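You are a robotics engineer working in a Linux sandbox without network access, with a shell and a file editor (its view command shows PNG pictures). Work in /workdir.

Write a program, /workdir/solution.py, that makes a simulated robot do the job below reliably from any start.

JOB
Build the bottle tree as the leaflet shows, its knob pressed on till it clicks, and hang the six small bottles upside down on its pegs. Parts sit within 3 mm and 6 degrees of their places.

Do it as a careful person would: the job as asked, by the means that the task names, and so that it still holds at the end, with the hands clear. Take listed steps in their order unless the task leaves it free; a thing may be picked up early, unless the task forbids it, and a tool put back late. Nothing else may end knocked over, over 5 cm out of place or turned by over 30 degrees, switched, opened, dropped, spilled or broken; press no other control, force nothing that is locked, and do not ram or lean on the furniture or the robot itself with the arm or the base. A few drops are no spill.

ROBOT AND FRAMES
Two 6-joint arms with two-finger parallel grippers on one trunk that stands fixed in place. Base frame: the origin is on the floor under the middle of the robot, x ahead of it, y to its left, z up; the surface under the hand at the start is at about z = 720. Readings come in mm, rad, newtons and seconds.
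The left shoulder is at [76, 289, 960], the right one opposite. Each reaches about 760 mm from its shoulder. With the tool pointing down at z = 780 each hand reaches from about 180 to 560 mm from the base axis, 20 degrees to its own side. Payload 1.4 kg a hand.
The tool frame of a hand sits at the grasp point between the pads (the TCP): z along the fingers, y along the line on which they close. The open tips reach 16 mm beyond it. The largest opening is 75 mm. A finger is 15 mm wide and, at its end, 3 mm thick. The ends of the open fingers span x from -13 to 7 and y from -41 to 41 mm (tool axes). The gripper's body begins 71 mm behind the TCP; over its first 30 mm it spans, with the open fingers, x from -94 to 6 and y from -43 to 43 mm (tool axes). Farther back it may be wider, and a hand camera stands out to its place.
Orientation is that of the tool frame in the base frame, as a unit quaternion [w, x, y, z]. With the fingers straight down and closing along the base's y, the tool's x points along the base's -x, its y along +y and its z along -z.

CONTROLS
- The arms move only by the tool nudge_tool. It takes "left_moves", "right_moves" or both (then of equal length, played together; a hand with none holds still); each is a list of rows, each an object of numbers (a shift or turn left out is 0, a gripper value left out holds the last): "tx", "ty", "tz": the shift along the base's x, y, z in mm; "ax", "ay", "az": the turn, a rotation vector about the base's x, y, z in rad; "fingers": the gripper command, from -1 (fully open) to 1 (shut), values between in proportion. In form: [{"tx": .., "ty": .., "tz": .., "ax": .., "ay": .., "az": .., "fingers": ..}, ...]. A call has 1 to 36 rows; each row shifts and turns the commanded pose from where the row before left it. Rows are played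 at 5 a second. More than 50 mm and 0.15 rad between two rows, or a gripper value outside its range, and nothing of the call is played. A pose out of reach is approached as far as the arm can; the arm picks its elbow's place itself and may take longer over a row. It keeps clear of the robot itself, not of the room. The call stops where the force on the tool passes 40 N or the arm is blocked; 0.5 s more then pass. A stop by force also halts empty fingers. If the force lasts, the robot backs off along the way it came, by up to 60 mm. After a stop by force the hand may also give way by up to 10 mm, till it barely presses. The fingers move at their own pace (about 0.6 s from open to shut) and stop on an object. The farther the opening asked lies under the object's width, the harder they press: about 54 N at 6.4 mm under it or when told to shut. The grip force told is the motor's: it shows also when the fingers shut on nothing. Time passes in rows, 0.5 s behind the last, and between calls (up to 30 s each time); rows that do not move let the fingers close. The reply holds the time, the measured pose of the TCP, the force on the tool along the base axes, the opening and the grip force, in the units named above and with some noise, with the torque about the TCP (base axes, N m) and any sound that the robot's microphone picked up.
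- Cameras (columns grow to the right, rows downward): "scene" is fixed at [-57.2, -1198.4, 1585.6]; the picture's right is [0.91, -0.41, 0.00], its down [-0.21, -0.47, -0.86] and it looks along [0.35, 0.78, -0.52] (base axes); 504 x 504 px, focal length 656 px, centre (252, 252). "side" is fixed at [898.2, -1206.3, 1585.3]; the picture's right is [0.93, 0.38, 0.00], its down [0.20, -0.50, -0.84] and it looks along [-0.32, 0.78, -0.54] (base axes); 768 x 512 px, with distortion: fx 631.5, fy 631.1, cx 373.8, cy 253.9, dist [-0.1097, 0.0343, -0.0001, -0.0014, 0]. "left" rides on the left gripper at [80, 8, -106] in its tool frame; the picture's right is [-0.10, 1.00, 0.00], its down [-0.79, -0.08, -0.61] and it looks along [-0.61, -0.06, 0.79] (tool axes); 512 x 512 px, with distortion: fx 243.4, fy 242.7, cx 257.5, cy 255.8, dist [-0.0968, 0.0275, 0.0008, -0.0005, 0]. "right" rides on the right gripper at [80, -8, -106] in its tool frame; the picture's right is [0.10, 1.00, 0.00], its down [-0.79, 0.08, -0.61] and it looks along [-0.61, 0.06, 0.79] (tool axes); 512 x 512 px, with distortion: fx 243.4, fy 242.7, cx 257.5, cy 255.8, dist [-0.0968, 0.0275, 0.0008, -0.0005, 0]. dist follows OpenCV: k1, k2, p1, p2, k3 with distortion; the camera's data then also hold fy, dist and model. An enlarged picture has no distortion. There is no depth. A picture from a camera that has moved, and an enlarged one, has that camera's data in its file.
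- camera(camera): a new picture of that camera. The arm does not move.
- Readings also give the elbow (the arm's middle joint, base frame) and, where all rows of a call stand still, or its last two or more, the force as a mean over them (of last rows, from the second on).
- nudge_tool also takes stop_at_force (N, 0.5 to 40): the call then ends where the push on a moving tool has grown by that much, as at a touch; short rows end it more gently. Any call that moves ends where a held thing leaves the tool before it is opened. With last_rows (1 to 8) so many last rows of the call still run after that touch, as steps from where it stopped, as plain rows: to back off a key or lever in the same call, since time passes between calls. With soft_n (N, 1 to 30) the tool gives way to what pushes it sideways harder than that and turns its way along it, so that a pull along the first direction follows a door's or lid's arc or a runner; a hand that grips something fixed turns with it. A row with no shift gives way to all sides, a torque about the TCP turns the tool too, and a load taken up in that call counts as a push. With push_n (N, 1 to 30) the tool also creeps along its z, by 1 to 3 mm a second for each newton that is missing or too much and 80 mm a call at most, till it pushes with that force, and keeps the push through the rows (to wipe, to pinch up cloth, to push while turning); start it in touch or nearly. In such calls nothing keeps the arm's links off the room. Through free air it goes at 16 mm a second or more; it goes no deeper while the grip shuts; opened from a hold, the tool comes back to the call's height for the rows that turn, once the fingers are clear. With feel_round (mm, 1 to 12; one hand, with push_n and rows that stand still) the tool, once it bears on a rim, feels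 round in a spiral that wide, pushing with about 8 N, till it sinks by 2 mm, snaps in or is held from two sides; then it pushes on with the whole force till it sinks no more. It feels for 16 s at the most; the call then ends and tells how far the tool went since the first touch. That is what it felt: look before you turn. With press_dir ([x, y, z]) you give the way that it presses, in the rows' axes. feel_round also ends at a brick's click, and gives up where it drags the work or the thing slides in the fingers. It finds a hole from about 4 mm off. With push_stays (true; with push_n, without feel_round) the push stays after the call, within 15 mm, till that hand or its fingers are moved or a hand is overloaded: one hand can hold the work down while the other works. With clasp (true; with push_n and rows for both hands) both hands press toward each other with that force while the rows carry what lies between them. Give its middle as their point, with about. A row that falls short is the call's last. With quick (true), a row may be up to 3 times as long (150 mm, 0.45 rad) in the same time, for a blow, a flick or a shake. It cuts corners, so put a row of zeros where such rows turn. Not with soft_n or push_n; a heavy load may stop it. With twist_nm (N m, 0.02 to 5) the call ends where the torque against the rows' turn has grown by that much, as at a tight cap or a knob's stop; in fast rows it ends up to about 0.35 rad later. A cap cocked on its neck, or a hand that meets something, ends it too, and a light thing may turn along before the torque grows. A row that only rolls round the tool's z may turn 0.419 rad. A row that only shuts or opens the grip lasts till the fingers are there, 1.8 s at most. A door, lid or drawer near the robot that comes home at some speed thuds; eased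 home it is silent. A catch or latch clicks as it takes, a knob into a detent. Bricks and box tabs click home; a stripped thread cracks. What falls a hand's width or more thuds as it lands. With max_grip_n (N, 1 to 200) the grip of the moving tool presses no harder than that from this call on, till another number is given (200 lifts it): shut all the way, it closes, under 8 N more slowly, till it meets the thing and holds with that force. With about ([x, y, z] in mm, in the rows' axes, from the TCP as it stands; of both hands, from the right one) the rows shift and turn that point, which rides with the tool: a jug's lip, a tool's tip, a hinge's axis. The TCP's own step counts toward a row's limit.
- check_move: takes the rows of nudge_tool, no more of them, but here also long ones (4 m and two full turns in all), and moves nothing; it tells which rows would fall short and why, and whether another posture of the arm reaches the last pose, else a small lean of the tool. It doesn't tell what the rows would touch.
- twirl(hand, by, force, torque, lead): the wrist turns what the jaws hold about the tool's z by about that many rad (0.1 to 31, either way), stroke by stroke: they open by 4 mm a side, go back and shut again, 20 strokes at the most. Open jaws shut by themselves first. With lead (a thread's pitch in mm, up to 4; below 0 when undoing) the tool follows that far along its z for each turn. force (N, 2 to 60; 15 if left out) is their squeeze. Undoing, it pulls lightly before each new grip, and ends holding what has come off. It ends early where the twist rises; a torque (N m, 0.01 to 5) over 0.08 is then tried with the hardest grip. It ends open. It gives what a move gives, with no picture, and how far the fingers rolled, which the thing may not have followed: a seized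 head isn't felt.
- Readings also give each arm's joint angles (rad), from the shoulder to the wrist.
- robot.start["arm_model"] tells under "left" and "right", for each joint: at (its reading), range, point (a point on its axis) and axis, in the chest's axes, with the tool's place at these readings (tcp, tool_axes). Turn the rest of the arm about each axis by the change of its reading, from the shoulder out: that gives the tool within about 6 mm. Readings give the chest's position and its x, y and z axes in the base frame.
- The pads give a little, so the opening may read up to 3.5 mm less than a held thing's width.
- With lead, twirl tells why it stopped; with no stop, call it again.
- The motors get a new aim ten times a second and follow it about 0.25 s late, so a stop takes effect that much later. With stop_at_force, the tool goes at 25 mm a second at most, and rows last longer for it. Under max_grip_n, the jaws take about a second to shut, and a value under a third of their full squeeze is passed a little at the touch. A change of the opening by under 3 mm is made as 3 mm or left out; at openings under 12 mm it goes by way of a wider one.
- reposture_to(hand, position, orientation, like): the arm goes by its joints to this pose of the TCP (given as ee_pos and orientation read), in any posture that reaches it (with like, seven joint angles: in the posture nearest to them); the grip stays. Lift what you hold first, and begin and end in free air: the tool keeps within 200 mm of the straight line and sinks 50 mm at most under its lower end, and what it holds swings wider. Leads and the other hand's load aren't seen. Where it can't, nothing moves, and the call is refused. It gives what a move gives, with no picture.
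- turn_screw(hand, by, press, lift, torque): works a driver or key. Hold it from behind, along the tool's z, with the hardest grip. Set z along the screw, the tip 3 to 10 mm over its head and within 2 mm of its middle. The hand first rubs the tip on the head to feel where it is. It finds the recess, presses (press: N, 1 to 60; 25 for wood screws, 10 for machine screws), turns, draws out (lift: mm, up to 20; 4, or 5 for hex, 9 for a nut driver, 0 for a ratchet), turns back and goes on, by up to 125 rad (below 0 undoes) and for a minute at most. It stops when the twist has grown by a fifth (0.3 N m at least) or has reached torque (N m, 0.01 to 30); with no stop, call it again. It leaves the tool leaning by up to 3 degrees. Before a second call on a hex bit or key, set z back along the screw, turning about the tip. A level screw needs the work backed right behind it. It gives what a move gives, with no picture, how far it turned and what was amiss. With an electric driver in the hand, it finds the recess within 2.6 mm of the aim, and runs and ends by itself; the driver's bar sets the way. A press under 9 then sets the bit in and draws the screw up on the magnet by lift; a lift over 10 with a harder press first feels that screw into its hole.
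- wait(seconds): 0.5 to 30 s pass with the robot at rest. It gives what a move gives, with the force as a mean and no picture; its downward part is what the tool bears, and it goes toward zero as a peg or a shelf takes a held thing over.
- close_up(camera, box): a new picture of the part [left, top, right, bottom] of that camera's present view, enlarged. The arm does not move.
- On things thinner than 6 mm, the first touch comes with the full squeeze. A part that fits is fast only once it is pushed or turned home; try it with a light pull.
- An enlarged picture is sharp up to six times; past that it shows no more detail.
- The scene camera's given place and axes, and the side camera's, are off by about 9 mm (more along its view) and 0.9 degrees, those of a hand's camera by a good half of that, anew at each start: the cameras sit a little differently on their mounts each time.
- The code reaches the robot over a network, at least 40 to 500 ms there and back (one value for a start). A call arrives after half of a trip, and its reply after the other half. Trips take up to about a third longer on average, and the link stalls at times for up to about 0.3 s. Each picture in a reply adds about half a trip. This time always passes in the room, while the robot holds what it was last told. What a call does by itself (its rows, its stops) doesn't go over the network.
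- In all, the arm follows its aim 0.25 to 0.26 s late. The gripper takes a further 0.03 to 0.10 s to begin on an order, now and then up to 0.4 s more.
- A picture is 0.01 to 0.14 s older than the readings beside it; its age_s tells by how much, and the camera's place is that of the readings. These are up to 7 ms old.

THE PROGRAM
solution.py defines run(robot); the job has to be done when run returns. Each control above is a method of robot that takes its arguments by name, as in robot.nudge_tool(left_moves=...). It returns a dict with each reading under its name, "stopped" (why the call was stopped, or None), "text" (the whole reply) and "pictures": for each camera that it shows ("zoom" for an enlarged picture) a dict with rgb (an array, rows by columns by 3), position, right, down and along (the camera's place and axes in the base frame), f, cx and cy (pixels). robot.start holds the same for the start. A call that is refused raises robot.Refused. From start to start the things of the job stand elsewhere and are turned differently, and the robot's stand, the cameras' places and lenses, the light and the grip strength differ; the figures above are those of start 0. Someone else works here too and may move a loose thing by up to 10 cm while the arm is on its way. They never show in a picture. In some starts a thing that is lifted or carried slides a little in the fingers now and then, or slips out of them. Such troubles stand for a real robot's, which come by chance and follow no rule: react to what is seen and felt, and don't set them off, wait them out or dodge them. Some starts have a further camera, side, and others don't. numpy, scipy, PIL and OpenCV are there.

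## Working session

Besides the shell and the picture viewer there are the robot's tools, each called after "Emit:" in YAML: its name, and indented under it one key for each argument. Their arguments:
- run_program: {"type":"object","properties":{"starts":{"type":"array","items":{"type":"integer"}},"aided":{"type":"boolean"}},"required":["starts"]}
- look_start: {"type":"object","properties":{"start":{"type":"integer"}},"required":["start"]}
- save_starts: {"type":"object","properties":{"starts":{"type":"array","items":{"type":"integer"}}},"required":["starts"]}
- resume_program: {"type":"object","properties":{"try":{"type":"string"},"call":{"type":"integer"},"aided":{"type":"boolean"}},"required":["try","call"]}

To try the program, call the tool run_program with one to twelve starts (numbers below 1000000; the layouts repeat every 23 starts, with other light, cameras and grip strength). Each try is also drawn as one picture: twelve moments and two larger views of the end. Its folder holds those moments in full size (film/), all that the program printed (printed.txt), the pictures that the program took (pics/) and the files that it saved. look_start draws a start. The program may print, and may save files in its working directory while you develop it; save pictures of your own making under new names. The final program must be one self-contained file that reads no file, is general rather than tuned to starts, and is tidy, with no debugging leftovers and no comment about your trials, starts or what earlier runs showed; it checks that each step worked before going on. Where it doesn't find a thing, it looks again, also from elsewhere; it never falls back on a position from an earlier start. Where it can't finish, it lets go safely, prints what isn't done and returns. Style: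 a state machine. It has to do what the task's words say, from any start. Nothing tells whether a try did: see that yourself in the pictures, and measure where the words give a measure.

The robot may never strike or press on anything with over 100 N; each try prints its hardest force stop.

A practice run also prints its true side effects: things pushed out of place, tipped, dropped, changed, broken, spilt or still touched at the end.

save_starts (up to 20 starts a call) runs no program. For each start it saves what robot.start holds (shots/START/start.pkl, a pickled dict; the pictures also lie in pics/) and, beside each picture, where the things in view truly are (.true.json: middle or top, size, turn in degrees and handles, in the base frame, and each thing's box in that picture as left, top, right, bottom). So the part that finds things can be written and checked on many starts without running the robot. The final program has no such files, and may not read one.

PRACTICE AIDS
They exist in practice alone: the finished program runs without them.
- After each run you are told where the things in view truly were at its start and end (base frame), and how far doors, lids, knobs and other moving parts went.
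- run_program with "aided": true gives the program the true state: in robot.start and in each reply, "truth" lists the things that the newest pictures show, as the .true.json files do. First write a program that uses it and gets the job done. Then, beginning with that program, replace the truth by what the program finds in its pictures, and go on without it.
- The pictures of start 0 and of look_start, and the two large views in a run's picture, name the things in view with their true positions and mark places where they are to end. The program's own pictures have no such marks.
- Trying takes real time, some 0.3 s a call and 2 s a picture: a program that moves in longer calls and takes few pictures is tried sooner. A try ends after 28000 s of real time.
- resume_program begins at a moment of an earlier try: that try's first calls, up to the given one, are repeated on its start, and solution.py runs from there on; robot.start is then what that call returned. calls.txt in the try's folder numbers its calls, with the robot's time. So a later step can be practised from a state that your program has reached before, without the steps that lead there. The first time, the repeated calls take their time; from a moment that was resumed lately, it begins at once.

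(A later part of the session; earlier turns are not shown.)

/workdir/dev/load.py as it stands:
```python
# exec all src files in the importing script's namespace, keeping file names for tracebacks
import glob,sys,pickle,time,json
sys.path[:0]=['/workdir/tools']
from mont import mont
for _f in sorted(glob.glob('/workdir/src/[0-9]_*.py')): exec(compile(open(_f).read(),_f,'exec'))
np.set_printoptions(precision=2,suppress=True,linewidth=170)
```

```bash
cd /workdir && cat src/8_job.py
```

```text
# ------------------------------------------------------------------------------------------ job

FIRST_LOOKOUTS = [(270, 190, 1060, -30, 78, 0), (330, 250, 1030, -45, 45, -30), (350, 350, 1050, 10, 68, 0)]
MORE_LOOKOUTS = [(430, 200, 1090, -10, 58, 0), (420, 450, 1050, 25, 60, 0), (300, 420, 1030, 45, 80, 0)]
ENTRY_GAP, ENTRY_DEPTH = 7.0, 6.5
HOME, NEARLY_HOME, IN_LINE, BESIDE = 1.0, 2.2, 6.0, 11.0
EASY_REACH = 740.0
PATIENCE, MOST_TURNS, MOST_GATHERED = 10, 8, 4


class Job:
    """The state machine. Each state is a method that returns the next one."""

    def __init__(self, robot):
        self.arms = Arms(robot)
        self.belief = self.arms.belief
        self.eyes = Eyes(robot, self.arms)
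        self.foot, self.holder, self.tier = [self.new_body(shape) for shape in (FOOT, HOLDER, TIER)]
        self.bottles = [self.new_body(BOTTLE) for _ in range(6)]
        self.knob = self.new_body(KNOB)
        self.pegs = [self.new_body(PEG) for _ in HOLES]
        self.planner = Planner(self.belief, self.foot)
        self.motion = Motion(self.arms, self.planner)
        self.steps = {'the upper tier': [Seat(KINDS[TIER], self.foot, shift(z=COLUMN_TOP - 0.5) @ spin(2, 60 * DEG))],
                      'the knob': [Seat(KINDS[KNOB], self.tier, shift(z=TIER_TOP))]}
        for name, shape, depth in (('pegs', PEG, SOCKET_DEPTH), ('bottles', BOTTLE, 0)):
            for level, owner, sockets in (('lower', self.foot, FOOT_SOCKETS), ('upper', self.tier, TIER_SOCKETS)):
                self.steps[f'the {level} {name}'] = [Seat(KINDS[shape], owner, socket @ shift(z=-depth))
                                                     for socket in sockets]
        self.sought = [self.foot, self.holder, self.tier, *self.bottles, self.knob]
        self.views, self.ways_out, self.setbacks = [], {}, []
        self.turns = self.gathered = 0
        self.pick = self.fitting = self.barred = None
        self.unchecked = False

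    def new_body(self, shape):
        return self.belief.add(shape, HERE, np.eye(6))

    def run(self):
        state = self.begin
        while state:
            state = self.step(state)

    def step(self, state):
        try:
            return state()
        except Setback as setback:
            self.setbacks += [str(setback)] * setback.weight
            return self.recover if len(self.setbacks) < PATIENCE else self.give_up

    # What the states share.

    @property
    def part(self):
        return self.pick.part

    @property
    def seats(self):
        return [seat for step in self.steps.values() for seat in step]

    def lineage(self, body):
        return self.lineage(body.parent) + [body] if isinstance(body, Body) else []

    def doubt(self, *bodies):
        """These things, and what they stand on, have to be looked for."""
        doubted = {*self.sought, *(link for body in bodies for link in self.lineage(body))}
        self.sought = [body for body in self.belief.bodies if body in doubted]

    def expect(self, hand, *bodies):
        """Makes sure that things are in their places: by a hand's camera, or else by all of them."""
        fits, views = self.eyes.look(hand, *bodies), []
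        for body in bodies:
            if body not in fits or fits[body].quality < GOOD_FIT or fits[body].surprise > 25:
                views = views or self.eyes.all_round()
                if not self.is_there(body, views):
                    self.doubt(body)
                    raise Setback(f'the {body.shape.name} is not where it was')

    def is_there(self, body, views):
        """A part that no camera can see is taken to be there if what it sits on is."""
        seen = self.eyes.confirm(body, views)
        return self.is_there(body.parent, views) if seen is None and isinstance(body.parent, Body) else seen

    def take(self, pick):
        """Goes to a part and closes the fingers on it."""
        hand, part, motion, belief = pick.hand, pick.part, self.motion, self.belief

        def tool_at(back):
            return belief.pose(part) @ pick.grasp @ shift(z=-np.asarray(back, float))

        def expect_within(distance):
            before = tool_at(0)
            self.expect(hand, part)
            if norm((tool_at(0) - before)[:3, 3]) > distance:
                raise Setback(f'the {part.shape.name} has moved')

        motion.travel(hand, motion.joints(hand, tool_at(BACK_OFF)), pick.hold.opening)
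        expect_within(20)
        self.ways_out[hand] = tool_at(BACK_OFF), pick.hold.opening
        short = 17 * pick.hold.tight
        motion.sweep(hand, tool_at([55, 25, short]), CAREFUL)
        fits = self.eyes.look_closely(hand, part, part.shape.solids[0, 6] + 10, self.lineage(part))
        if part in fits and (fits[part].quality < FAIR_FIT or fits[part].surprise > 45):
            expect_within(6)
        motion.trim(hand, tool_at(short), HERE, np.array([0.5, 1, 0.5, 30, 15, 30]), 1.5)
        if short:
            motion.slide(hand, tool_at(0), SLOW, free=False)
        if norm((tool_at(0) - belief.pose(hand))[:3, 3]) > (12 if short else 9):
            raise Setback(f'the fingers do not get round the {part.shape.name}')
        self.arms[hand].set_fingers(0)
        if abs(self.arms[hand].opening - pick.hold.width + 1) > 4:
            self.doubt(part)
            raise Setback(f'the fingers missed the {part.shape.name}')

    def seize(self, pick):
        """The part now moves with the hand, whose pads have centred the round stem that they hold."""
        belief, hand, part = self.belief, pick.hand, pick.part
        self.pick = pick
        belief.attach(part, hand)
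        self.arms[hand].load = KINDS[part.shape].mass
        to_part = adjoint(inverse(part.local))
        belief.loosen(part, to_part @ spread(0.7, 2, 0.7, 0.04, 0.015, 0.04) @ to_part.T)
        stem = min(carry_solids(part.local, part.shape.solids),
                   key=lambda solid: abs(2 * solid[6] - pick.hold.width) + 0.2 * norm(solid[:3]))
        level = unit(stem[3:6] * (1, 0, 1))
        levelled = pose_of_step(np.r_[0, 0, 0, np.cross(stem[3:6], level)])
        T = shift(y=-carry(levelled, stem[:3])[1]) @ levelled @ part.local
        rows = np.array([[0, 1 / 0.4, 0, 0, 0, 0], [0, 0, 0, *np.cross(level, (0, 1, 0)) / 0.01]]) @ adjoint(T)
        belief.fuse(hand, part, T, rows.T @ rows)

    def leave(self, hand):
        """Takes a hand out of a narrow place by its way out, which may begin with opening."""
        goal, opening = self.ways_out[hand]
        if opening:
            self.arms[hand].load = 0.0
            self.arms[hand].relax()
            self.arms[hand].set_fingers(opening)
        del self.ways_out[hand]
        self.motion.slide(hand, goal, CAREFUL, free=False)

    def let_go(self, hand, opening):
        self.ways_out[hand] = self.belief.pose(hand) @ shift(z=-BACK_OFF), opening
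        self.leave(hand)

    def move_tree(self, angle, aside):
        """Turns and shifts the tree on the table, by its tier."""
        belief, motion = self.belief, self.motion
        pick, motions = self.planner.turning(self.tier, angle, aside)
        hand, planned = pick.hand, belief.pose(self.foot)[:3, 3]
        motion.park(OTHER[hand])
        self.take(pick)
        before, since = belief.pose(hand), shift(*belief.pose(self.foot)[:3, 3] - planned)
        try:
            motion.sweep(hand, shift(z=-2) @ since @ motions @ inverse(since) @ before, (18.0, 0.1), free=False)
            self.arms[hand].relax()
        finally:
            moved = belief.pose(hand) @ inverse(before)
            middle = carry(moved @ belief.pose(self.tier), TIER_TOP * UP)
            self.foot.local = shift(*middle[:2], TABLE) @ spin(2, yaw_of(self.foot.local) + yaw_of(moved))
            belief.loosen(self.foot, table_doubt(FOOT, self.foot.local, 3, 0.06))
            self.ways_out[hand] = belief.pose(hand) @ shift(z=-BACK_OFF), pick.hold.opening
        self.leave(hand)
        self.expect(hand, self.foot)

    def seat_at(self, out):
        """Where the tip of the part belongs when it is so far out of its seat."""
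        return self.belief.pose(self.fitting.seat.owner) @ self.fitting.frame @ shift(z=out)

    def tip(self):
        return self.part.local @ self.fitting.seat.kind.tip

    def tool_at(self, out):
        return self.seat_at(out) @ inverse(self.tip())

    def miss(self):
        """The step from the seat to the tip of the part."""
        return step_of_pose(inverse(self.seat_at(0)) @ self.belief.pose(self.part.parent) @ self.tip())

    def landmarks(self):
        return [body for body in self.belief.riders(self.foot) if not is_hung(body)]

    def target(self):
        """What the part goes onto: for a bottle that is a peg, else the owner of its seat."""
        if self.part.shape is not BOTTLE:
            return self.fitting.seat.owner
        return min(self.belief.things(PEG), key=lambda peg: norm((self.belief.pose(peg) - self.seat_at(-SOCKET_DEPTH))[:3, 3]))

    def look_at_entry(self, all_round=False):
        hand = self.pick.hand
        points = carry(self.seat_at(self.fitting.seat.kind.depth), np.outer((-30, 45), UP))
        cameras = [OTHER[hand], *self.eyes.fixed] * all_round + [hand]
        views = [view for camera in cameras if (view := self.eyes.close_up(camera, points, 25))]
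        self.eyes.settle(self.part, views)
        for view in views:
            self.eyes.observe(view, self.landmarks() + [self.part])
        return views

    def jostled(self, by=0.0):
        """The tree stands loose and its tier has play, so both give way to what is set on them."""
        self.belief.loosen(self.foot, table_doubt(FOOT, self.foot.local, 1.2 + 0.7 * by, 0.015 + by / 200))
        if self.tier.parent is self.foot:
            across, _, tilt, turn = KINDS[TIER].play
            middle = min(self.seats[0].frame @ KINDS[TIER].spins, key=lambda T: np.abs(T - self.tier.local).sum())
            self.belief.rattle(self.tier, middle, [across, across, 2 * across, tilt, tilt, turn])

    def watch(self, all_round=False):
        """The miss after the part has touched the tree; a wide one is looked at from all sides."""
        self.jostled(norm(self.miss()[:2]))
        self.belief.loosen(self.part, grip_doubt(self.part, 0.3, 0.008))
        self.look_at_entry(all_round)
        if norm(self.miss()[:2]) > IN_LINE and not all_round:
            return self.watch(all_round=True)
        return self.miss()

    def is_on_seat(self, least):
        """Whether the part in the hand has gone so far onto its seat."""
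        return (self.fitting and self.part.parent == self.fitting.hand and norm(self.miss()[:2]) < BESIDE
                and -10 < self.miss()[2] < self.fitting.seat.kind.depth - least)

    def would_stay(self):
        """Such a part is never pulled back, since that could take the tree along."""
        return self.fitting and self.is_on_seat(self.fitting.seat.kind.stays)

    def clicked(self):
        return self.pick and self.part is self.knob and 'snap' in self.arms.heard

    def outlying(self):
        return [bottle for bottle in self.belief.things(BOTTLE) if self.gathered < MOST_GATHERED and min(
            norm((self.belief.pose(bottle)[:3, 3] - shoulder)[:2]) for shoulder in SHOULDER.values()) > EASY_REACH]

    def undone(self):
        return [name for name, step in self.steps.items() if not all(seat.part for seat in step)]

    # The states that find things.

    def begin(self):
        """Gathers pictures from high over the table."""
        for lookout in FIRST_LOOKOUTS:
            for hand, arm in self.arms.items():
                if arm.aim_known:
                    self.views.append(self.eyes.picture(hand))
                    arm.follow(paced(hand, [arm.q, stance(hand, *lookout)], BRISK))
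                else:
                    arm.jump_to(stance(hand, *lookout))
        for view in self.views[:2]:
            self.eyes.match_fingers(view)
        return self.survey

    def survey(self):
        """Seeks what is missing, from one place after another."""
        eyes, views = self.eyes, self.views
        self.views = []
        for lookout in (None, *MORE_LOOKOUTS, *FIRST_LOOKOUTS):
            hands = [hand for hand in SIDE if lookout is None or self.go_to_lookout(hand, lookout)]
            views = [eyes.picture(camera) for camera in eyes.fixed] + [
                view for view in views if view.camera in SIDE] + [eyes.picture(hand) for hand in hands]
            self.sought = [body for body in self.sought if not self.locate(body, views)]
            if not self.sought:
                break
        for body in self.sought:
            self.lose(body)
        self.sought = []
        return self.choose

    def go_to_lookout(self, hand, lookout):
        q = stance(hand, *lookout)
        if self.belief.held(hand) or not self.planner.allows(hand, tool_pose(hand, q), OPEN, TRAVEL_MARGIN):
            return False
        self.motion.travel(hand, q)
        return True

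    def locate(self, body, views):
        if (body.known and self.is_there(body, views)) or body.parent in SIDE:
            body.misses = 0
            return True
        nests = [(self.holder, hole) for hole in HOLES if body.shape is PEG and self.holder.known]
        if not self.eyes.find(body, views, nests, may_lie=self.pick and body.shape in KINDS):
            return False
        self.unseat(body)
        if body is self.holder and not self.belief.things(PEG):
            for peg, hole in zip(self.pegs, HOLES):
                self.belief.put(peg, body, hole, NEST_DOUBT)
        return True

    def unseat(self, body):
        for seat in self.seats:
            if seat.part is body:
                seat.part = None

    def lose(self, body):
        self.unseat(body)
        body.known, body.parent = False, None

    # The states that do the work.

    def choose(self):
        """Decides what comes next, in the order of the leaflet."""
        belief, planner = self.belief, self.planner
        in_hand = self.pick and self.part.parent in SIDE
        if not in_hand:
            self.eyes.look(self.eyes.fixed[0])
        self.doubt(*(body for body in belief.things() if body.misses > 1 and body.parent not in SIDE))
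        if self.sought:
            return self.survey
        if self.unchecked and self.fitting.seat.part:
            return self.check
        self.unchecked = False
        if not self.undone():
            return self.inspect
        seats = [seat for seat in self.steps[self.undone()[0]] if not seat.part]
        shape, tree = seats[0].kind.shape, belief.riders(self.foot)
        parts = [body for body in belief.things(shape) if body not in tree]
        if in_hand and self.part not in parts:
            return self.put_down
        if not parts or not self.foot.known:
            self.doubt(*(body for body in belief.bodies if body.shape and not body.known))
            raise Setback(f'the {(shape if self.foot.known else FOOT).name} is not to be seen', weight=5)
        if in_hand:
            picks = [(0, replace(self.pick, grasp=inverse(self.part.local)))]
        elif shape is TIER and self.outlying():
            return self.gather
        elif not (picks := planner.picks(planner.order(parts))):
            self.barred = parts[0]
            return self.make_room
        may_turn = self.tier in tree and self.turns < MOST_TURNS
        self.pick, self.fitting = planner.route(picks, seats, np.arange(-180, 181, 15) * DEG if may_turn else np.zeros(1))
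        if self.fitting and self.fitting.turn and (in_hand or not planner.touches_tray(self.part)):
            return self.turn
        if not in_hand:
            return self.fetch
        if not self.fitting:
            return self.put_down
        return self.approach if self.fitting.hand == self.pick.hand else self.hand_over

    def gather(self):
        """Before the tree grows in the way, brings in a bottle at the edge of reach, or one that bars it."""
        place = self.belief.pose(self.outlying()[0])[:3, 3]
        bottles = sorted(self.belief.things(BOTTLE), key=lambda bottle: norm(self.belief.pose(bottle)[:3, 3] - place))
        self.gathered += 1
        picks = self.planner.picks([[bottle] for bottle in bottles])
        if not picks:
            return self.choose
        self.pick = picks[0][1]
        return self.fetch

    def turn(self):
        """Turns the tree to bring a seat within reach, and draws a far tree nearer."""
        self.turns += 1
        if self.part.parent in SIDE:
            self.motion.park(self.part.parent)
        self.move_tree(self.fitting.turn, self.planner.leeway((-1, 0, 0), self.foot.local[0, 3] - HANDY_COLUMN))
        return self.choose

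    def make_room(self):
        """Moves the tree away from a part that has fallen where neither hand can take it."""
        away = (self.foot.local[:3, 3] - carry(self.belief.pose(self.barred), self.barred.shape.middle)) * (1, 1, 0)
        self.doubt(self.barred)
        if self.tier.parent is self.foot and norm(away) < 2 * TREE_RADIUS:
            self.move_tree((20 if norm(away) > TRAY else 60) * DEG, self.planner.leeway(unit(away), 45, self.barred))
        raise Setback(f'neither hand can take the {self.barred.shape.name}', weight=2)

    def fetch(self):
        hand = self.pick.hand
        self.motion.park(OTHER[hand])
        self.planner.failed.append((hand, self.part, self.pick.hold))
        self.take(self.pick)
        self.planner.failed.clear()
        self.seize(self.pick)
        self.ways_out[hand] = self.pick.hold.lifted(self.belief.pose(hand)), None
        self.leave(hand)
        return self.choose

    def hand_over(self):
        """A part changes hands if it cannot be set in as it was taken, as a bottle held by its neck."""
        return self.choose if self.pass_on([self.fitting.hold, *self.fitting.seat.kind.fitting]) else self.put_down

    def pass_on(self, holds):
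        """Gives the part to the other hand, in the first of the holds that there is room for."""
        giver, opening = self.pick.hand, self.pick.hold.opening
        for q, pick in filter(None, (self.planner.meeting(self.pick, hold) for hold in holds)):
            self.motion.park(pick.hand)
            self.motion.travel(giver, q)
            self.take(pick)
            self.seize(pick)
            del self.ways_out[pick.hand]
            self.let_go(giver, opening)
            return True
        return False

    def approach(self):
        """Brings the part before its seat, and looks at the two from all sides."""
        hand, kind, motion = self.pick.hand, self.fitting.seat.kind, self.motion
        motion.park(OTHER[hand])
        motion.travel(hand, motion.joints(hand, self.tool_at(kind.depth + STAND_OFF)))
        self.expect(hand, self.fitting.seat.owner, self.part)
        if norm(self.miss()[:2]) > 25:
            raise Setback(f'the tree or the {kind.shape.name} has moved')
        self.ways_out[hand] = self.tool_at(kind.depth + STAND_OFF), None
        motion.slide(hand, self.tool_at(kind.depth + 12), SLOW)
        fits = self.eyes.fits(self.target(), self.look_at_entry(all_round=True))
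        if fits and max(fit.quality for _, fit, _ in fits) < FAIR_FIT:
            self.belief.loosen(self.foot, table_doubt(FOOT, self.foot.local, 5, 0.2))
            self.doubt(self.target())
            raise Setback(f'the {self.target().shape.name} is not where it was')
        self.arms.heard = ''
        return self.enter

    def enter(self):
        """Aims the part and pecks at the seat till it finds its way in; a drift that repeats is allowed for."""
        hand, kind, motion = self.pick.hand, self.fitting.seat.kind, self.motion
        weights = np.array([1, 1, 0.3, 35, 35, 25 if kind.shape.period else 5])

        def move_tip(out, aside=(0, 0)):
            tool, goal = self.belief.pose(hand), self.seat_at(out) @ shift(*aside)
            motion.slide(hand, shift(*(goal - tool @ self.tip())[:3, 3]) @ tool, SLOW, free=False)

        drifts = [np.zeros(2)]
        for peck in range(5):
            for _ in range(2):
                motion.trim(hand, self.seat_at(kind.depth + ENTRY_GAP), self.tip(), weights, 0.9)
                self.look_at_entry()
                if norm(self.miss()[:2]) < 1.2:
                    break
            aside = -np.median(drifts, 0).clip(-IN_LINE, IN_LINE) * (peck > 1)
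            move_tip(kind.depth - ENTRY_DEPTH, aside)
            miss = self.watch()
            if miss[2] < kind.depth - 2.5 and norm(miss[:2]) < IN_LINE:
                return self.feed
            drifts.append(miss[:2] - aside)
            move_tip(kind.depth + 12)
            self.watch(all_round=True)
        raise Setback(f'the {kind.shape.name} does not go onto its seat')

    def feed(self):
        """Moves the part along its seat in growing strides, for as long as it goes freely."""
        goal, stride = self.fitting.seat.kind.depth - ENTRY_DEPTH, 5
        while goal > 0 and (miss := self.miss())[2] < goal + 1.8 and norm(miss[:2]) < 4:
            goal = max(miss[2] - stride, -1)
            self.motion.slide(self.pick.hand, self.tool_at(goal), SLOW if stride < 20 else CAREFUL, free=False)
            stride = min(2 * stride, 30)
        return self.press

    def press(self):
        """Presses the part home, harder each time that it does not give.

        Twisting eases a tight fit, and a force steeper than the seat keeps the tree from sliding.
        """
        hand, kind = self.pick.hand, self.fitting.seat.kind
        forces, out, gain = list(kind.forces), self.miss()[2], 0.0
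        while forces:
            rows = np.arange(1, 21 if out > NEARLY_HOME and kind.twist else 11)
            twists = spin(2, kind.twist * (out > HOME) * np.sin(rows * np.pi / 5))
            tips = self.seat_at((out - rows / len(rows) * np.clip(gain, 1, max(5, kind.depth / 5))).clip(-1))
            roomy = self.planner.allows(hand, tips @ twists @ inverse(self.tip()), self.pick.hold.width, LEAST_MARGIN)
            twists[~roomy] = HERE
            self.motion.press(hand, tips @ twists @ inverse(self.tip()), self.tip(),
                              -forces[0] * unit(tips[0, :3, 2] + 0.7 * UP))
            if self.clicked():
                return self.release
            miss = self.watch()
            out, gain = miss[2], out - miss[2]
            if norm(miss[:2]) > BESIDE:
                break
            if self.part is not self.knob and gain < 3 and out < (HOME if gain > 0.5 else NEARLY_HOME):
                return self.release
            if gain < 3:
                del forces[0]
        if self.would_stay():
            return self.release
        raise Setback(f'the {kind.shape.name} does not go home')

    def release(self):
        seat, part = self.fitting.seat, self.part
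        across, along, tilt, turn = seat.kind.play
        local = self.fitting.sitting(0 if part.shape is BOTTLE else max(self.miss()[2], 0))
        self.pick.grasp = inverse(part.local)
        self.jostled()
        to_part = adjoint(seat.kind.tip)
        self.belief.put(part, seat.owner, local, to_part @ spread(across, across, along, tilt, tilt, turn) @ to_part.T)
        seat.part, self.unchecked = part, True
        self.let_go(self.pick.hand, self.pick.hold.opening)
        return self.check

    def check(self):
        """Sees that the part sits home by itself."""
        hand, part = self.pick.hand, self.part
        self.expect(hand, part)
        if part is self.knob and not self.clicked():
            return self.regrip
        if part.shape in (TIER, PEG):
            for camera in (OTHER[hand], hand):
                self.eyes.look_closely(camera, part, 35, self.landmarks())
            if self.miss()[2] > NEARLY_HOME:
                return self.regrip
        self.setbacks, self.turns, self.unchecked = [], 0, False
        return self.choose

    def regrip(self):
        self.setbacks += [f'the {self.part.shape.name} stands proud of its seat'] * 2
        if len(self.setbacks) >= PATIENCE:
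            self.unseat(self.part)
            return self.give_up
        self.take(self.pick)
        self.unseat(self.part)
        self.seize(self.pick)
        self.ways_out[self.pick.hand] = self.tool_at(self.fitting.seat.kind.depth + STAND_OFF), None
        return self.press

    def put_down(self):
        """Leaves the part on the table, where either hand can take it anew."""
        self.setbacks.append(f'the {self.part.shape.name} cannot be brought to its place')
        self.set_down()
        self.expect(self.pick.hand, self.part)
        return self.choose if len(self.setbacks) < PATIENCE else self.give_up

    def set_down(self):
        part, motion, kind = self.part, self.motion, KINDS[self.part.shape]
        if self.pick.hold in kind.fitting and self.pick.hold not in kind.resting:
            self.pass_on(kind.resting)
        spots = (self.planner.free_spot(self.pick, rest) for rest in (*kind.rests, *shift(z=12) @ part.shape.falls))
        hand, place = self.pick.hand, next((spot for spot in spots if spot is not None), None)
        if place is None:
            raise Setback(f'there is no room to put the {part.shape.name} down')
        motion.park(OTHER[hand])
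        motion.travel(hand, motion.joints(hand, shift(z=LIFT) @ place @ inverse(part.local)))
        self.eyes.look(hand, part)
        self.ways_out[hand] = self.belief.pose(hand), None
        motion.slide(hand, shift(z=-2) @ place @ inverse(part.local), SLOW, free=False)
        self.belief.put(part, None, place, table_doubt(part.shape, place, 4, 0.05))
        self.let_go(hand, self.pick.hold.opening)

    # The states that end a setback, or the job.

    def recover(self):
        """Sees what the hands still hold, and gets them into the open."""
        for arm in self.arms.values():
            if not arm.aim_known:
                arm.jump_to(arm.q)
        if self.pick and self.part.parent in SIDE:
            slipped = self.arms[self.pick.hand].opening < 0.45 * self.pick.hold.width
            if self.is_on_seat(0) and (slipped or self.clicked()):
                return self.release
            if self.would_stay():
                return self.press
            if slipped:
                self.arms[self.pick.hand].load = 0.0
                self.lose(self.part)
                self.doubt(self.part, *(body for body in self.belief.things() if body.parent is None))
        for hand in list(self.ways_out):
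            self.leave(hand)
        return self.choose

    def inspect(self):
        """A last look from all sides, with the hands clear."""
        for hand in SIDE:
            self.motion.park(hand)
        views = self.eyes.all_round()
        self.doubt(*(body for body in (self.foot, self.tier, self.knob, *self.bottles) if not self.is_there(body, views)))
        if self.sought:
            raise Setback('a part is no longer on the tree', weight=3)
        print('The bottle tree is built and the six bottles hang on it.')

    def give_up(self):
        """Lets go where nothing can fall, and tells what is missing."""
        print(f'Not done: {", ".join(self.undone()) or "the last check"}; {self.setbacks[-1]}.')
        for _ in range(3):
            try:
                if self.recover() in (self.release, self.press):
                    self.release()
                if self.pick and self.part.parent in SIDE:
                    self.set_down()
                for hand in SIDE:
                    self.motion.park(hand)
                return
            except Setback as setback:
                print(f'While letting go: {setback}.')


def run(robot):
    Job(robot).run()
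```

```bash
cd /workdir && cat src/4_vision.py
```

```text
# --------------------------------------------------------------------------------------- vision

def picture_pose(picture):
    axes = np.column_stack([picture['right'], picture['down'], picture['along']])
    return pose(Rotation.from_matrix(axes).as_matrix(), picture['position'])


def sample(image, pixels):
    pixels = pixels.astype(np.float32)
    return cv2.remap(image, pixels[..., 0], pixels[..., 1], cv2.INTER_LINEAR,
                     borderMode=cv2.BORDER_REPLICATE)


class View:
    """One picture, with its colours taken relative to the grey of the table."""

    def __init__(self, camera, picture, postures, grey=None):
        self.camera, self.postures = camera, postures
        self.focal = np.array([picture['f'], picture.get('fy', picture['f'])], float)
        self.centre = np.array([picture['cx'], picture['cy']], float) - 0.5
        self.lens = np.zeros(5) if picture.get('dist') is None else np.array(picture['dist'], float)
        self.rgb = np.asarray(picture['rgb'])[..., :3]
        self.size = np.array(self.rgb.shape[1::-1])
        self.grey = self.table_grey(picture_pose(picture)) if grey is None else grey

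    def table_grey(self, T):
        table = np.mgrid[320:700:8, -450:450:8, TABLE:TABLE + 1].reshape(3, -1).T
        table = carry(inverse(T), table)
        colours = sample(self.rgb, self.pixels(table[self.shows(table)])[None])[0].astype(float)
        colours = colours[colours.min(1) > 0.7 * colours.max(1)]
        return np.median(colours[colours.sum(1) > 0.6 * np.percentile(colours.sum(1), 80)], 0)

    def pixels(self, points):
        depth = np.maximum(points[..., 2], 1e-3)
        x, y = points[..., 0] / depth, points[..., 1] / depth
        k1, k2, p1, p2, k3 = self.lens
        r = x * x + y * y
        scale = 1 + r * (k1 + r * (k2 + r * k3)) + 2 * p1 * y + 2 * p2 * x
        return np.stack([x * scale + p2 * r, y * scale + p1 * r], -1) * self.focal + self.centre

    def rays(self, pixels):
        flat = cv2.undistortPoints(((pixels - self.centre) / self.focal)[:, None], np.eye(3), self.lens)
        return np.c_[flat[:, 0], np.ones(len(flat))]

    def shows(self, points):
        pixels = self.pixels(points)
        return ((points[..., 2] > 20) & (norm(points[..., :2]) < 1.9 * points[..., 2])
                & ((pixels > 3) & (pixels < self.size - 4)).all(-1))

    @lru_cache(8)
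    def layers(self, colour):
        """The smoothed picture, with a fourth layer that tells how much a pixel has that colour."""
        image = cv2.GaussianBlur(self.rgb / self.grey.astype(np.float32), (0, 0), 0.7)
        red, green, blue = cv2.split(image)
        total = red + green + blue + 0.2
        redness = (red - np.maximum(green, blue)) / total
        if colour == 'red':
            share = ramp(redness, 0.12, 0.32)
        elif colour == 'green':
            share = ramp((green - np.maximum(red, blue)) / total, 0.01, 0.09)
        elif colour == 'brown':
            share = ramp((red - blue) / total, 0.04, 0.12) * ramp(redness, 0.28, 0.18)
        elif colour == 'white':
            share = ramp(np.minimum(green, blue), 0.7, 1.4)
        else:
            share = ramp(total, 2.6, 1.2)
        return np.dstack([image, share]).astype(np.float32)

    @lru_cache(8)
    def directions(self, colour, blur):
        """At a coarse scale: the way edges run, and the way the colour grows."""
        image = cv2.GaussianBlur(self.layers(colour), (0, 0), blur)
        dx, dy = [cv2.Sobel(image, cv2.CV_32F, *order, scale=blur / 8) for order in ((1, 0), (0, 1))]
        xx, yy, xy = [np.einsum('ijk,ijk->ij', a[..., :3], b[..., :3]) for a, b in ((dx, dx), (dy, dy), (dx, dy))]
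        weight = 1 / (xx + yy + 0.03 ** 2)
        return np.dstack([(xx - yy) * weight, 2 * xy * weight, 2.5 * dx[..., 3], 2.5 * dy[..., 3]])


def hidden(points, blockers):
    """Which points, given in the camera's frame, lie behind one of the (shape, pose) pairs."""
    result = np.zeros(len(points), bool)
    for shape, T in blockers:
        back = inverse(T)
        result |= shape.hides(back[:3, 3], carry(back, points))
    return result


def coloured(blockers, colour):
    return [(shape, T) for shape, T in blockers if shape.colour == colour]


class Outline:
    """The visible lines of a shape that stands at T in the camera's frame, as points in the picture."""

    def __init__(self, view, shape, T, blockers):
        self.view, self.shape = view, shape
        eye, focal = inverse(T)[:3, 3], view.focal[0]
        spacing = np.clip(focal * shape.radius / norm(shape.middle - eye) / 18, 1.2, 3.5)
        points, tangents, normals, rim = shape.outline(eye, spacing / focal)
        keep = view.shows(carry(T, points))
        keep[keep] = ~shape.hides(eye, (points + 0.3 * normals)[keep])
        self.possible = keep.sum()
        points, tangents, normals, rim = points[keep], tangents[keep], normals[keep], rim[keep]
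        seen = carry(T, points)
        out = unit(np.cross(tangents, points - eye))
        out = (out * np.where((out * normals).sum(1) < 0, -1, 1)[:, None]) @ T[:3, :3].T
        margin = out * (3 * seen[:, 2:] / focal + 0.5)
        keep = ~hidden(np.vstack([seen + margin, seen - margin]), blockers).reshape(2, -1).any(0)
        self.plain = (rim & ~hidden(3 * (seen + 0.6 * margin), coloured(blockers, shape.colour) + [(shape, T)]))[keep]
        points, tangents, seen, out = points[keep], tangents[keep], seen[keep], out[keep]
        self.points, self.count = points, len(points)
        self.pixels = view.pixels(seen)
        self.scale = focal / norm(seen)
        rates = np.stack([view.pixels(seen + 0.01 * axis) - self.pixels for axis in np.eye(3)], -1) / 0.01
        self.along = unit((rates @ (tangents @ T[:3, :3].T)[..., None])[..., 0])
        self.out = self.along[:, ::-1] * (1, -1)
        self.out *= np.sign(np.einsum('ij,ijk,ik->i', self.out, rates, out))[:, None]
        rates = rates @ T[:3, :3]
        self.rates = np.concatenate([rates, np.cross(points[:, None], rates)], -1)
        self.outward_rates = np.einsum('ij,ijk->ik', self.out, self.rates)

    def doubt(self, cov):
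        """How far off the lines may be, in pixels."""
        return np.sqrt(((self.outward_rates @ cov) * self.outward_rates).sum(1).mean())

    def scores(self, steps, blur):
        """How well the lines would lie on edges after each of the steps."""
        some = slice(None, None, max(self.count // 110, 1))
        (x, y), plain = self.out[some].T, self.plain[some]
        wanted = np.stack([x * x - y * y, 2 * x * y, -x * plain, -y * plain], 1)
        pixels = self.pixels[some] + (self.rates[some] @ steps.T).transpose(2, 0, 1)
        found = sample(self.view.directions(self.shape.colour, blur), pixels)
        return found.reshape(len(steps), -1) @ wanted.ravel() / len(wanted)

    def edges(self, reach):
        """For each point: how far outward the best edge lies, its contrast, and the colour inside."""
        offsets = np.arange(-reach - 1, reach + 1.1, 0.5)
        lines = self.pixels[:, None] + offsets[:, None] * self.out[:, None]
        layers = self.view.layers(self.shape.colour)
        before, at, after = [sample(layers, lines + side * self.along[:, None]) for side in (-1.5, 0, 1.5)]
        profile = (before + at + after) / 3
        slope = profile[:, 2:] - profile[:, :-2]
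        steep = norm(slope[..., :3])
        crossing = norm((after - before)[:, 2:-2, :3]) / 3
        contrast = (steep[:, 1:-1] - crossing).clip(0) / (0.4 + norm(profile[:, 2:-2, :3]))
        peak = (steep[:, 1:-1] > steep[:, :-2]) & (steep[:, 1:-1] >= steep[:, 2:])
        favour = 1 + np.clip(-6 * slope[:, 1:-1, 3], -0.7, 1.0) * self.plain[:, None]
        merit = peak * np.sqrt(contrast) * favour * np.exp(-(offsets[2:-2] / reach) ** 2)
        rows, best = np.arange(self.count), merit.argmax(1)
        a, b, c = [steep[rows, best + k] for k in range(3)]
        offset = offsets[best + 2] + 0.25 * (a - c) / np.minimum(a - 2 * b + c, -1e-9) * peak[rows, best]
        return offset, contrast[rows, best] * peak[rows, best], profile[:, 1, 3]


@dataclass
class Match:
    """A shape fitted to one picture: its pose, the cost around it, and how well it fits."""
    T: np.ndarray
    information: np.ndarray
    pull: np.ndarray
    quality: float
    colour: float
    weight: float
    surprise: float


FEWEST_POINTS = 14
DRAWS = np.random.default_rng(0).standard_normal((1500, 6))


def blur_for(pixels):
    return 2 ** int(np.clip(np.log2(pixels) + 0.5, 0, 3))


def search_widely(shape, cov, sights):
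    """A step that puts a shape's outline near its edges, by rounds of ever closer trials.

    sights: for each view the pose in which the shape is expected there, and what may hide it.
    """
    values, vectors = np.linalg.eigh(cov)
    root = vectors * np.sqrt(values.clip(0))
    draws = np.zeros((1, 6))
    for width in 1.3 * 0.45 ** np.arange(7):
        best = draws[0]
        outlines = [Outline(view, shape, T @ pose_of_step(root @ best), blockers) for view, T, blockers in sights]
        doubts = {outline: width * outline.doubt(cov) for outline in outlines if outline.count >= FEWEST_POINTS}
        if max(doubts.values(), default=0) < 1.3:
            break
        draws, scores = np.vstack([draws, np.resize(draws, DRAWS.shape) + width * DRAWS]), []
        for outline, doubt in doubts.items():
            blur = blur_for(min(0.3 * doubt, 0.12 * shape.radius * outline.scale.mean()))
            scores.append(outline.scores((draws - best) @ root.T, blur))
        scores = np.average(scores, 0, [min(outline.count, 60) for outline in doubts])
        draws = draws[np.argsort(0.004 * (draws ** 2).sum(1) - scores)[:12]]
    return root @ draws[0]


def match(view, shape, T, cov, blockers):
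    """Fits a shape expected at T, give or take cov; None if too little of it is in view."""
    step = np.r_[search_widely(shape, cov, [(view, T, blockers)]), 0]
    prior = block_diag(cov, 0.3 ** 2)
    for reach in (5, 3, 2.5):
        start, fitted = step, T @ pose_of_step(step[:6])
        outline = Outline(view, shape, fitted, blockers)
        if outline.count < FEWEST_POINTS:
            return None
        offset, contrast, colour = outline.edges(reach)
        rates = np.c_[outline.outward_rates, outline.plain]
        offset = offset - rates[:, 6] * start[6]
        noise = np.hypot(0.45, 0.12 * outline.scale)
        trust = ramp(contrast, 0.012, 0.07) / noise ** 2 * min(1, 60 / outline.count)
        for _ in range(4):
            miss = offset - rates @ (step - start)
            weights = trust / (1 + (miss / (0.8 * reach * noise)) ** 2) ** 2
            information, pull = (rates.T * weights) @ rates, rates.T @ (weights * offset)
            force = np.linalg.solve(np.eye(7) + information @ prior, pull + information @ start)
            step = prior @ force
    good = ramp(contrast, 0.012, 0.03) * ramp(np.abs(offset - rates @ (step - start)) / noise, 3.0, 1.5)
    share = np.where(outline.plain, 1.0, 0.25)
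    to_middle = adjoint(pose(fitted[:3, :3].T, shape.middle))
    depth = norm(carry(fitted, shape.middle))
    across = np.hypot(0.12, 0.2 * depth / view.focal[0])
    model = block_diag(to_middle @ spread(across, across, 0.003 * depth, [0.003] * 3) @ to_middle.T, prior[6, 6])
    soften = np.linalg.inv(np.eye(7) + information @ model)
    return Match(fitted, (soften @ information)[:6, :6], (soften @ (pull + information[:, 6] * start[6]))[:6],
                 good @ share / share.sum(), colour @ outline.plain / max(outline.plain.sum(), 1),
                 share.sum(), float(force[:6] @ step[:6]))


GRID = 4.0
GRID_X, GRID_Y = np.arange(170, 900, GRID), np.arange(-760, 760, GRID)


def scan(evidence, shape, rest):
    """Scores and likely poses on the table of a shape that rests so, best first.

    evidence: for each view its pose and a mask of the pixels that nothing known accounts for.
    """
    coloured_views = [(view, T, np.dstack([view.layers(shape.colour)[..., 3] * free, free])) for view, T, free in evidence]
    solids = carry_solids(rest, shape.solids)
    reach = int((shape.radius + norm(carry(rest, shape.middle)[:2]) + 20) / GRID)
    around = np.mgrid[-reach:reach + 1, -reach:reach + 1].transpose(1, 2, 0) * GRID
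    upright = abs(rest[2, 2]) > 0.99
    yaws = np.arange(0, (shape.period if upright else 2 * np.pi) or 0.01, 12 * DEG)
    top = (solids[:, 2] + np.abs(solids[:, 5]) * solids[:, 8]
           + norm(solids[:, 3:5]) * (solids[:, 6] + solids[:, 7])).max()
    levels = int(np.clip(top / 14, 2, 7))
    sides = (0,) if upright else (-1, 1)
    cuts = []
    for height in (np.arange(levels) + 0.5) * top / levels:
        plane = np.stack(np.broadcast_arrays(GRID_X[:, None], GRID_Y, TABLE + height), -1)
        votes = np.zeros(plane.shape[:2] + (2,), np.float32)
        for view, T, layers in coloured_views:
            seen = carry(inverse(T), plane).astype(np.float32)
            votes += sample(layers, view.pixels(seen)) * view.shows(seen)[..., None]
        cuts.append((np.dstack([around, np.full(around.shape[:2], height)]), votes))
    scores = np.zeros((len(yaws), len(GRID_X), len(GRID_Y)), np.float32)
    for k, yaw in enumerate(yaws):
        sums = sizes = 0
        for cut, votes in cuts:
            turned = carry(spin(2, -yaw), cut)
            gap = distances(turned, solids)
            zones = np.float32([gap < 0] + [(gap > 7) & (gap < 18) & (side * turned[..., 1] >= 0) for side in sides])
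            sums += np.array([cv2.filter2D(votes, -1, zone, borderType=cv2.BORDER_CONSTANT) for zone in zones])
            sizes += zones.sum((1, 2), keepdims=True)
        seen, shares = (sums[..., 1] / sizes).min(0), sums[..., 0] / (sums[..., 1] + 1)
        scores[k] = (shares[0] - shares[1:].max(0)) * seen / (seen + 0.6)
    best = scores.max(0)
    peaks = np.argwhere((best == cv2.dilate(best, np.ones((7, 7)))) & (best > 0.04))
    return [(best[i, j], shift(GRID_X[i], GRID_Y[j], TABLE) @ spin(2, yaws[scores[:, i, j].argmax()]) @ rest)
            for i, j in sorted(peaks, key=lambda peak: -best[tuple(peak)])]


TUMBLE_REACH = 36
TUMBLE_SHIFTS = np.mgrid[-TUMBLE_REACH:TUMBLE_REACH + 1:6, -TUMBLE_REACH:TUMBLE_REACH + 1:6, 1:18:8].reshape(3, -1).T


def tumble(shape, spot, cameras):
    """Likely poses of a shape that lies anyhow on or about a spot, best first.

    cameras: for each view its pose.
    """
    cameras = [(view, inverse(T), blur_for(2.5 * view.focal[0] / norm(T[:3, 3] - spot))) for view, T in cameras]
    found = []
    for tilt in np.arange(0, 181, 18) * DEG:
        for turn in np.arange(0.01, shape.period or 0.1, 20 * DEG):
            yaws = np.linspace(0, 2 * np.pi, int(19 * np.sin(tilt)) + 1, endpoint=False)
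            for T in shift(*spot) @ spin(2, yaws) @ shape.tipped(tilt, turn):
                steps = np.hstack([TUMBLE_SHIFTS @ T[:3, :3], 0 * TUMBLE_SHIFTS])
                scores = np.zeros(len(steps))
                for view, back, blur in cameras:
                    outline = Outline(view, shape, back @ T, [])
                    scores += outline.count and outline.scores(steps, blur).clip(0)
                found.append((scores.max(), shift(*TUMBLE_SHIFTS[scores.argmax()]) @ T))
    return [T for _, T in sorted(found, key=lambda option: -option[0])]
```

```bash
cd /workdir && cat dev/replay.py && cat exp/r.py exp/d.py && cat tools/lg.sh && ls runs | tail -20
```

```text
import load
exec(compile(open('/workdir/src/debug.py').read(),'/workdir/src/debug.py','exec'),load.__dict__)
load.OVERLAYS=False
from load import *
_LOG,_G=load._LOG,load._G
_LOG[0]=sys.stdout
def quiet(on=True): _LOG[0]=open(os.devnull,'w') if on else sys.stdout
class Done(Exception): pass
def replies(run):
    R=pickle.load(open(f'/workdir/runs/{run}/replies.pkl','rb'))
    files=[f for f in sorted(glob.glob(f'/workdir/runs/{run}/pics/*.png'),key=lambda f:int(os.path.basename(f).split('_')[0])) if not os.path.basename(f).startswith('000')]
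    ns=[n for n in sorted(R) if n and isinstance(R[n],dict) and R[n]['pictures']]
    for n,f in zip(ns[::-1],files[::-1]): R[n]['file']=f
    return R
def raw(R,n): return cv2.imread(R[n]['file'])
def pic(R,n):
    (k,p),=R[n]['pictures'].items();return {**p,'rgb':raw(R,n)[...,::-1].copy()}
class Replay:
    class Refused(Exception): pass
    def __init__(s,run,n=0,until=10**6): s.R=replies(run);s.n=n;s.start=s.R[0];s.until=until;s.truth=None
    def __getattr__(s,name):
        def call(**kw):
            if s.n>=s.until or s.n+1 not in s.R: raise Done
            s.n+=1;r=s.R[s.n]
            if isinstance(r,tuple): raise s.Refused(r[1])
            if r['call'][0]!=name: print('diverged at',s.n,name,r['call'][0]);raise Done
            if r['pictures']: r={**r,'pictures':{k:pic(s.R,s.n) for k in r['pictures']}};s.truth=r.get('truth')
            return r
        return call
def snaps(run): return sorted(int(os.path.basename(f)[:-4]) for f in glob.glob(f'/workdir/runs/{run}/snap/*.pkl'))
def job_at(run,n,go=True):
    """the job right before call n+1"""
    k=max(s for s in snaps(run) if s<=n);r=Replay(run,k,n);J=load_job(f'/workdir/runs/{run}/snap/{k:03d}.pkl',r)
    st=getattr(J,J.debug_state)
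    try:
        while st and go and k<n: st=J.step(st) if hasattr(J,'step') else st()
    except Done: pass
    return J,r
def STOP_AT(job, names):
    return len(SETBACKS) >= 12
@patch(Eyes, 'settle')
def _settle(old, self, body, views, *a):
    before = body.local
    old(self, body, views, *a)
    if body.local is not before:
        log('  settled', label(self.belief, body), step_of_pose(inverse(before) @ body.local) * [1, 1, 1, 57, 57, 57])
def STOP_AT(job, names):
    return len(SETBACKS) >= 12
@patch(Eyes, 'settle')
def _settle(old, self, body, views, *a):
    before = body.local
    old(self, body, views, *a)
    if body.local is not before:
        log('  settled', label(self.belief, body), step_of_pose(inverse(before) @ body.local) * [1, 1, 1, 57, 57, 57])
# fault injection: the debug build opens its own fingers during some carries to exercise the recovery
def STOP_AT(job, names):
    return len(SETBACKS) >= 25 or job.arms.robot.n > 1500
CHANCE = {TIER: 0.25, KNOB: 0.35, PEG: 0.13, BOTTLE: 0.13}
DROP, DROPPED, RNG = [None], [], []
@patch(Motion, 'travel')
def _travel(old, self, hand, goal, opening=None):
    if not RNG:
        RNG.append(np.random.default_rng(int(abs(self.arms.robot.start['left_ee_pos'][0]) * 10)))
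    part = self.belief.held(hand)
    if part and part not in DROPPED and RNG[0].random() < CHANCE[part.shape]:
        DROP[0] = part
    try:
        return old(self, hand, goal, opening)
    finally:
        DROP[0] = None
@patch(Arms, 'call')
def _call(old, self, control, **kw):
    if DROP[0] and control == 'nudge_tool':
        ((key, rows),), part, DROP[0] = kw.items(), DROP[0], None
        DROPPED.append(part)
        k = RNG[0].integers(0, len(rows))
        rows[k]['fingers'] = max(-1, float(1 - 2 * (self[key[:-6]].opening + 16) / OPEN))
        old(self, control, **{key: rows[:k + 2]})
        reply = old(self, control, **{key: [{'fingers': 1}]})
        log('  ** DROPPED', label(self.belief, part), k, len(rows))
        SETBACKS.append('DROP ' + part.shape.name)
        return {**reply, 'stopped': 'drop'}
    return old(self, control, **kw)
#!/bin/bash
# lg.sh RUN from to [keep-regex]
sed -n "$2,$3p" /workdir/runs/$1/log.txt | sed -E "s/ (${4:-zzz})[0-9]:q[0-9.sd]+//g; s/ w[0-9.]+ g[0-9.]+//; s/ +/ /g; s/nudge //" | cut -c1-150
021_start138
021_start142
021_start143
021_start145
021_start146
021_start148
021_start150
021_start152
022_start153
022_start154
022_start155
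022_start156
022_start157
022_start158
022_start159
022_start160
022_start162
022_start164
022_start170
022_start174
```

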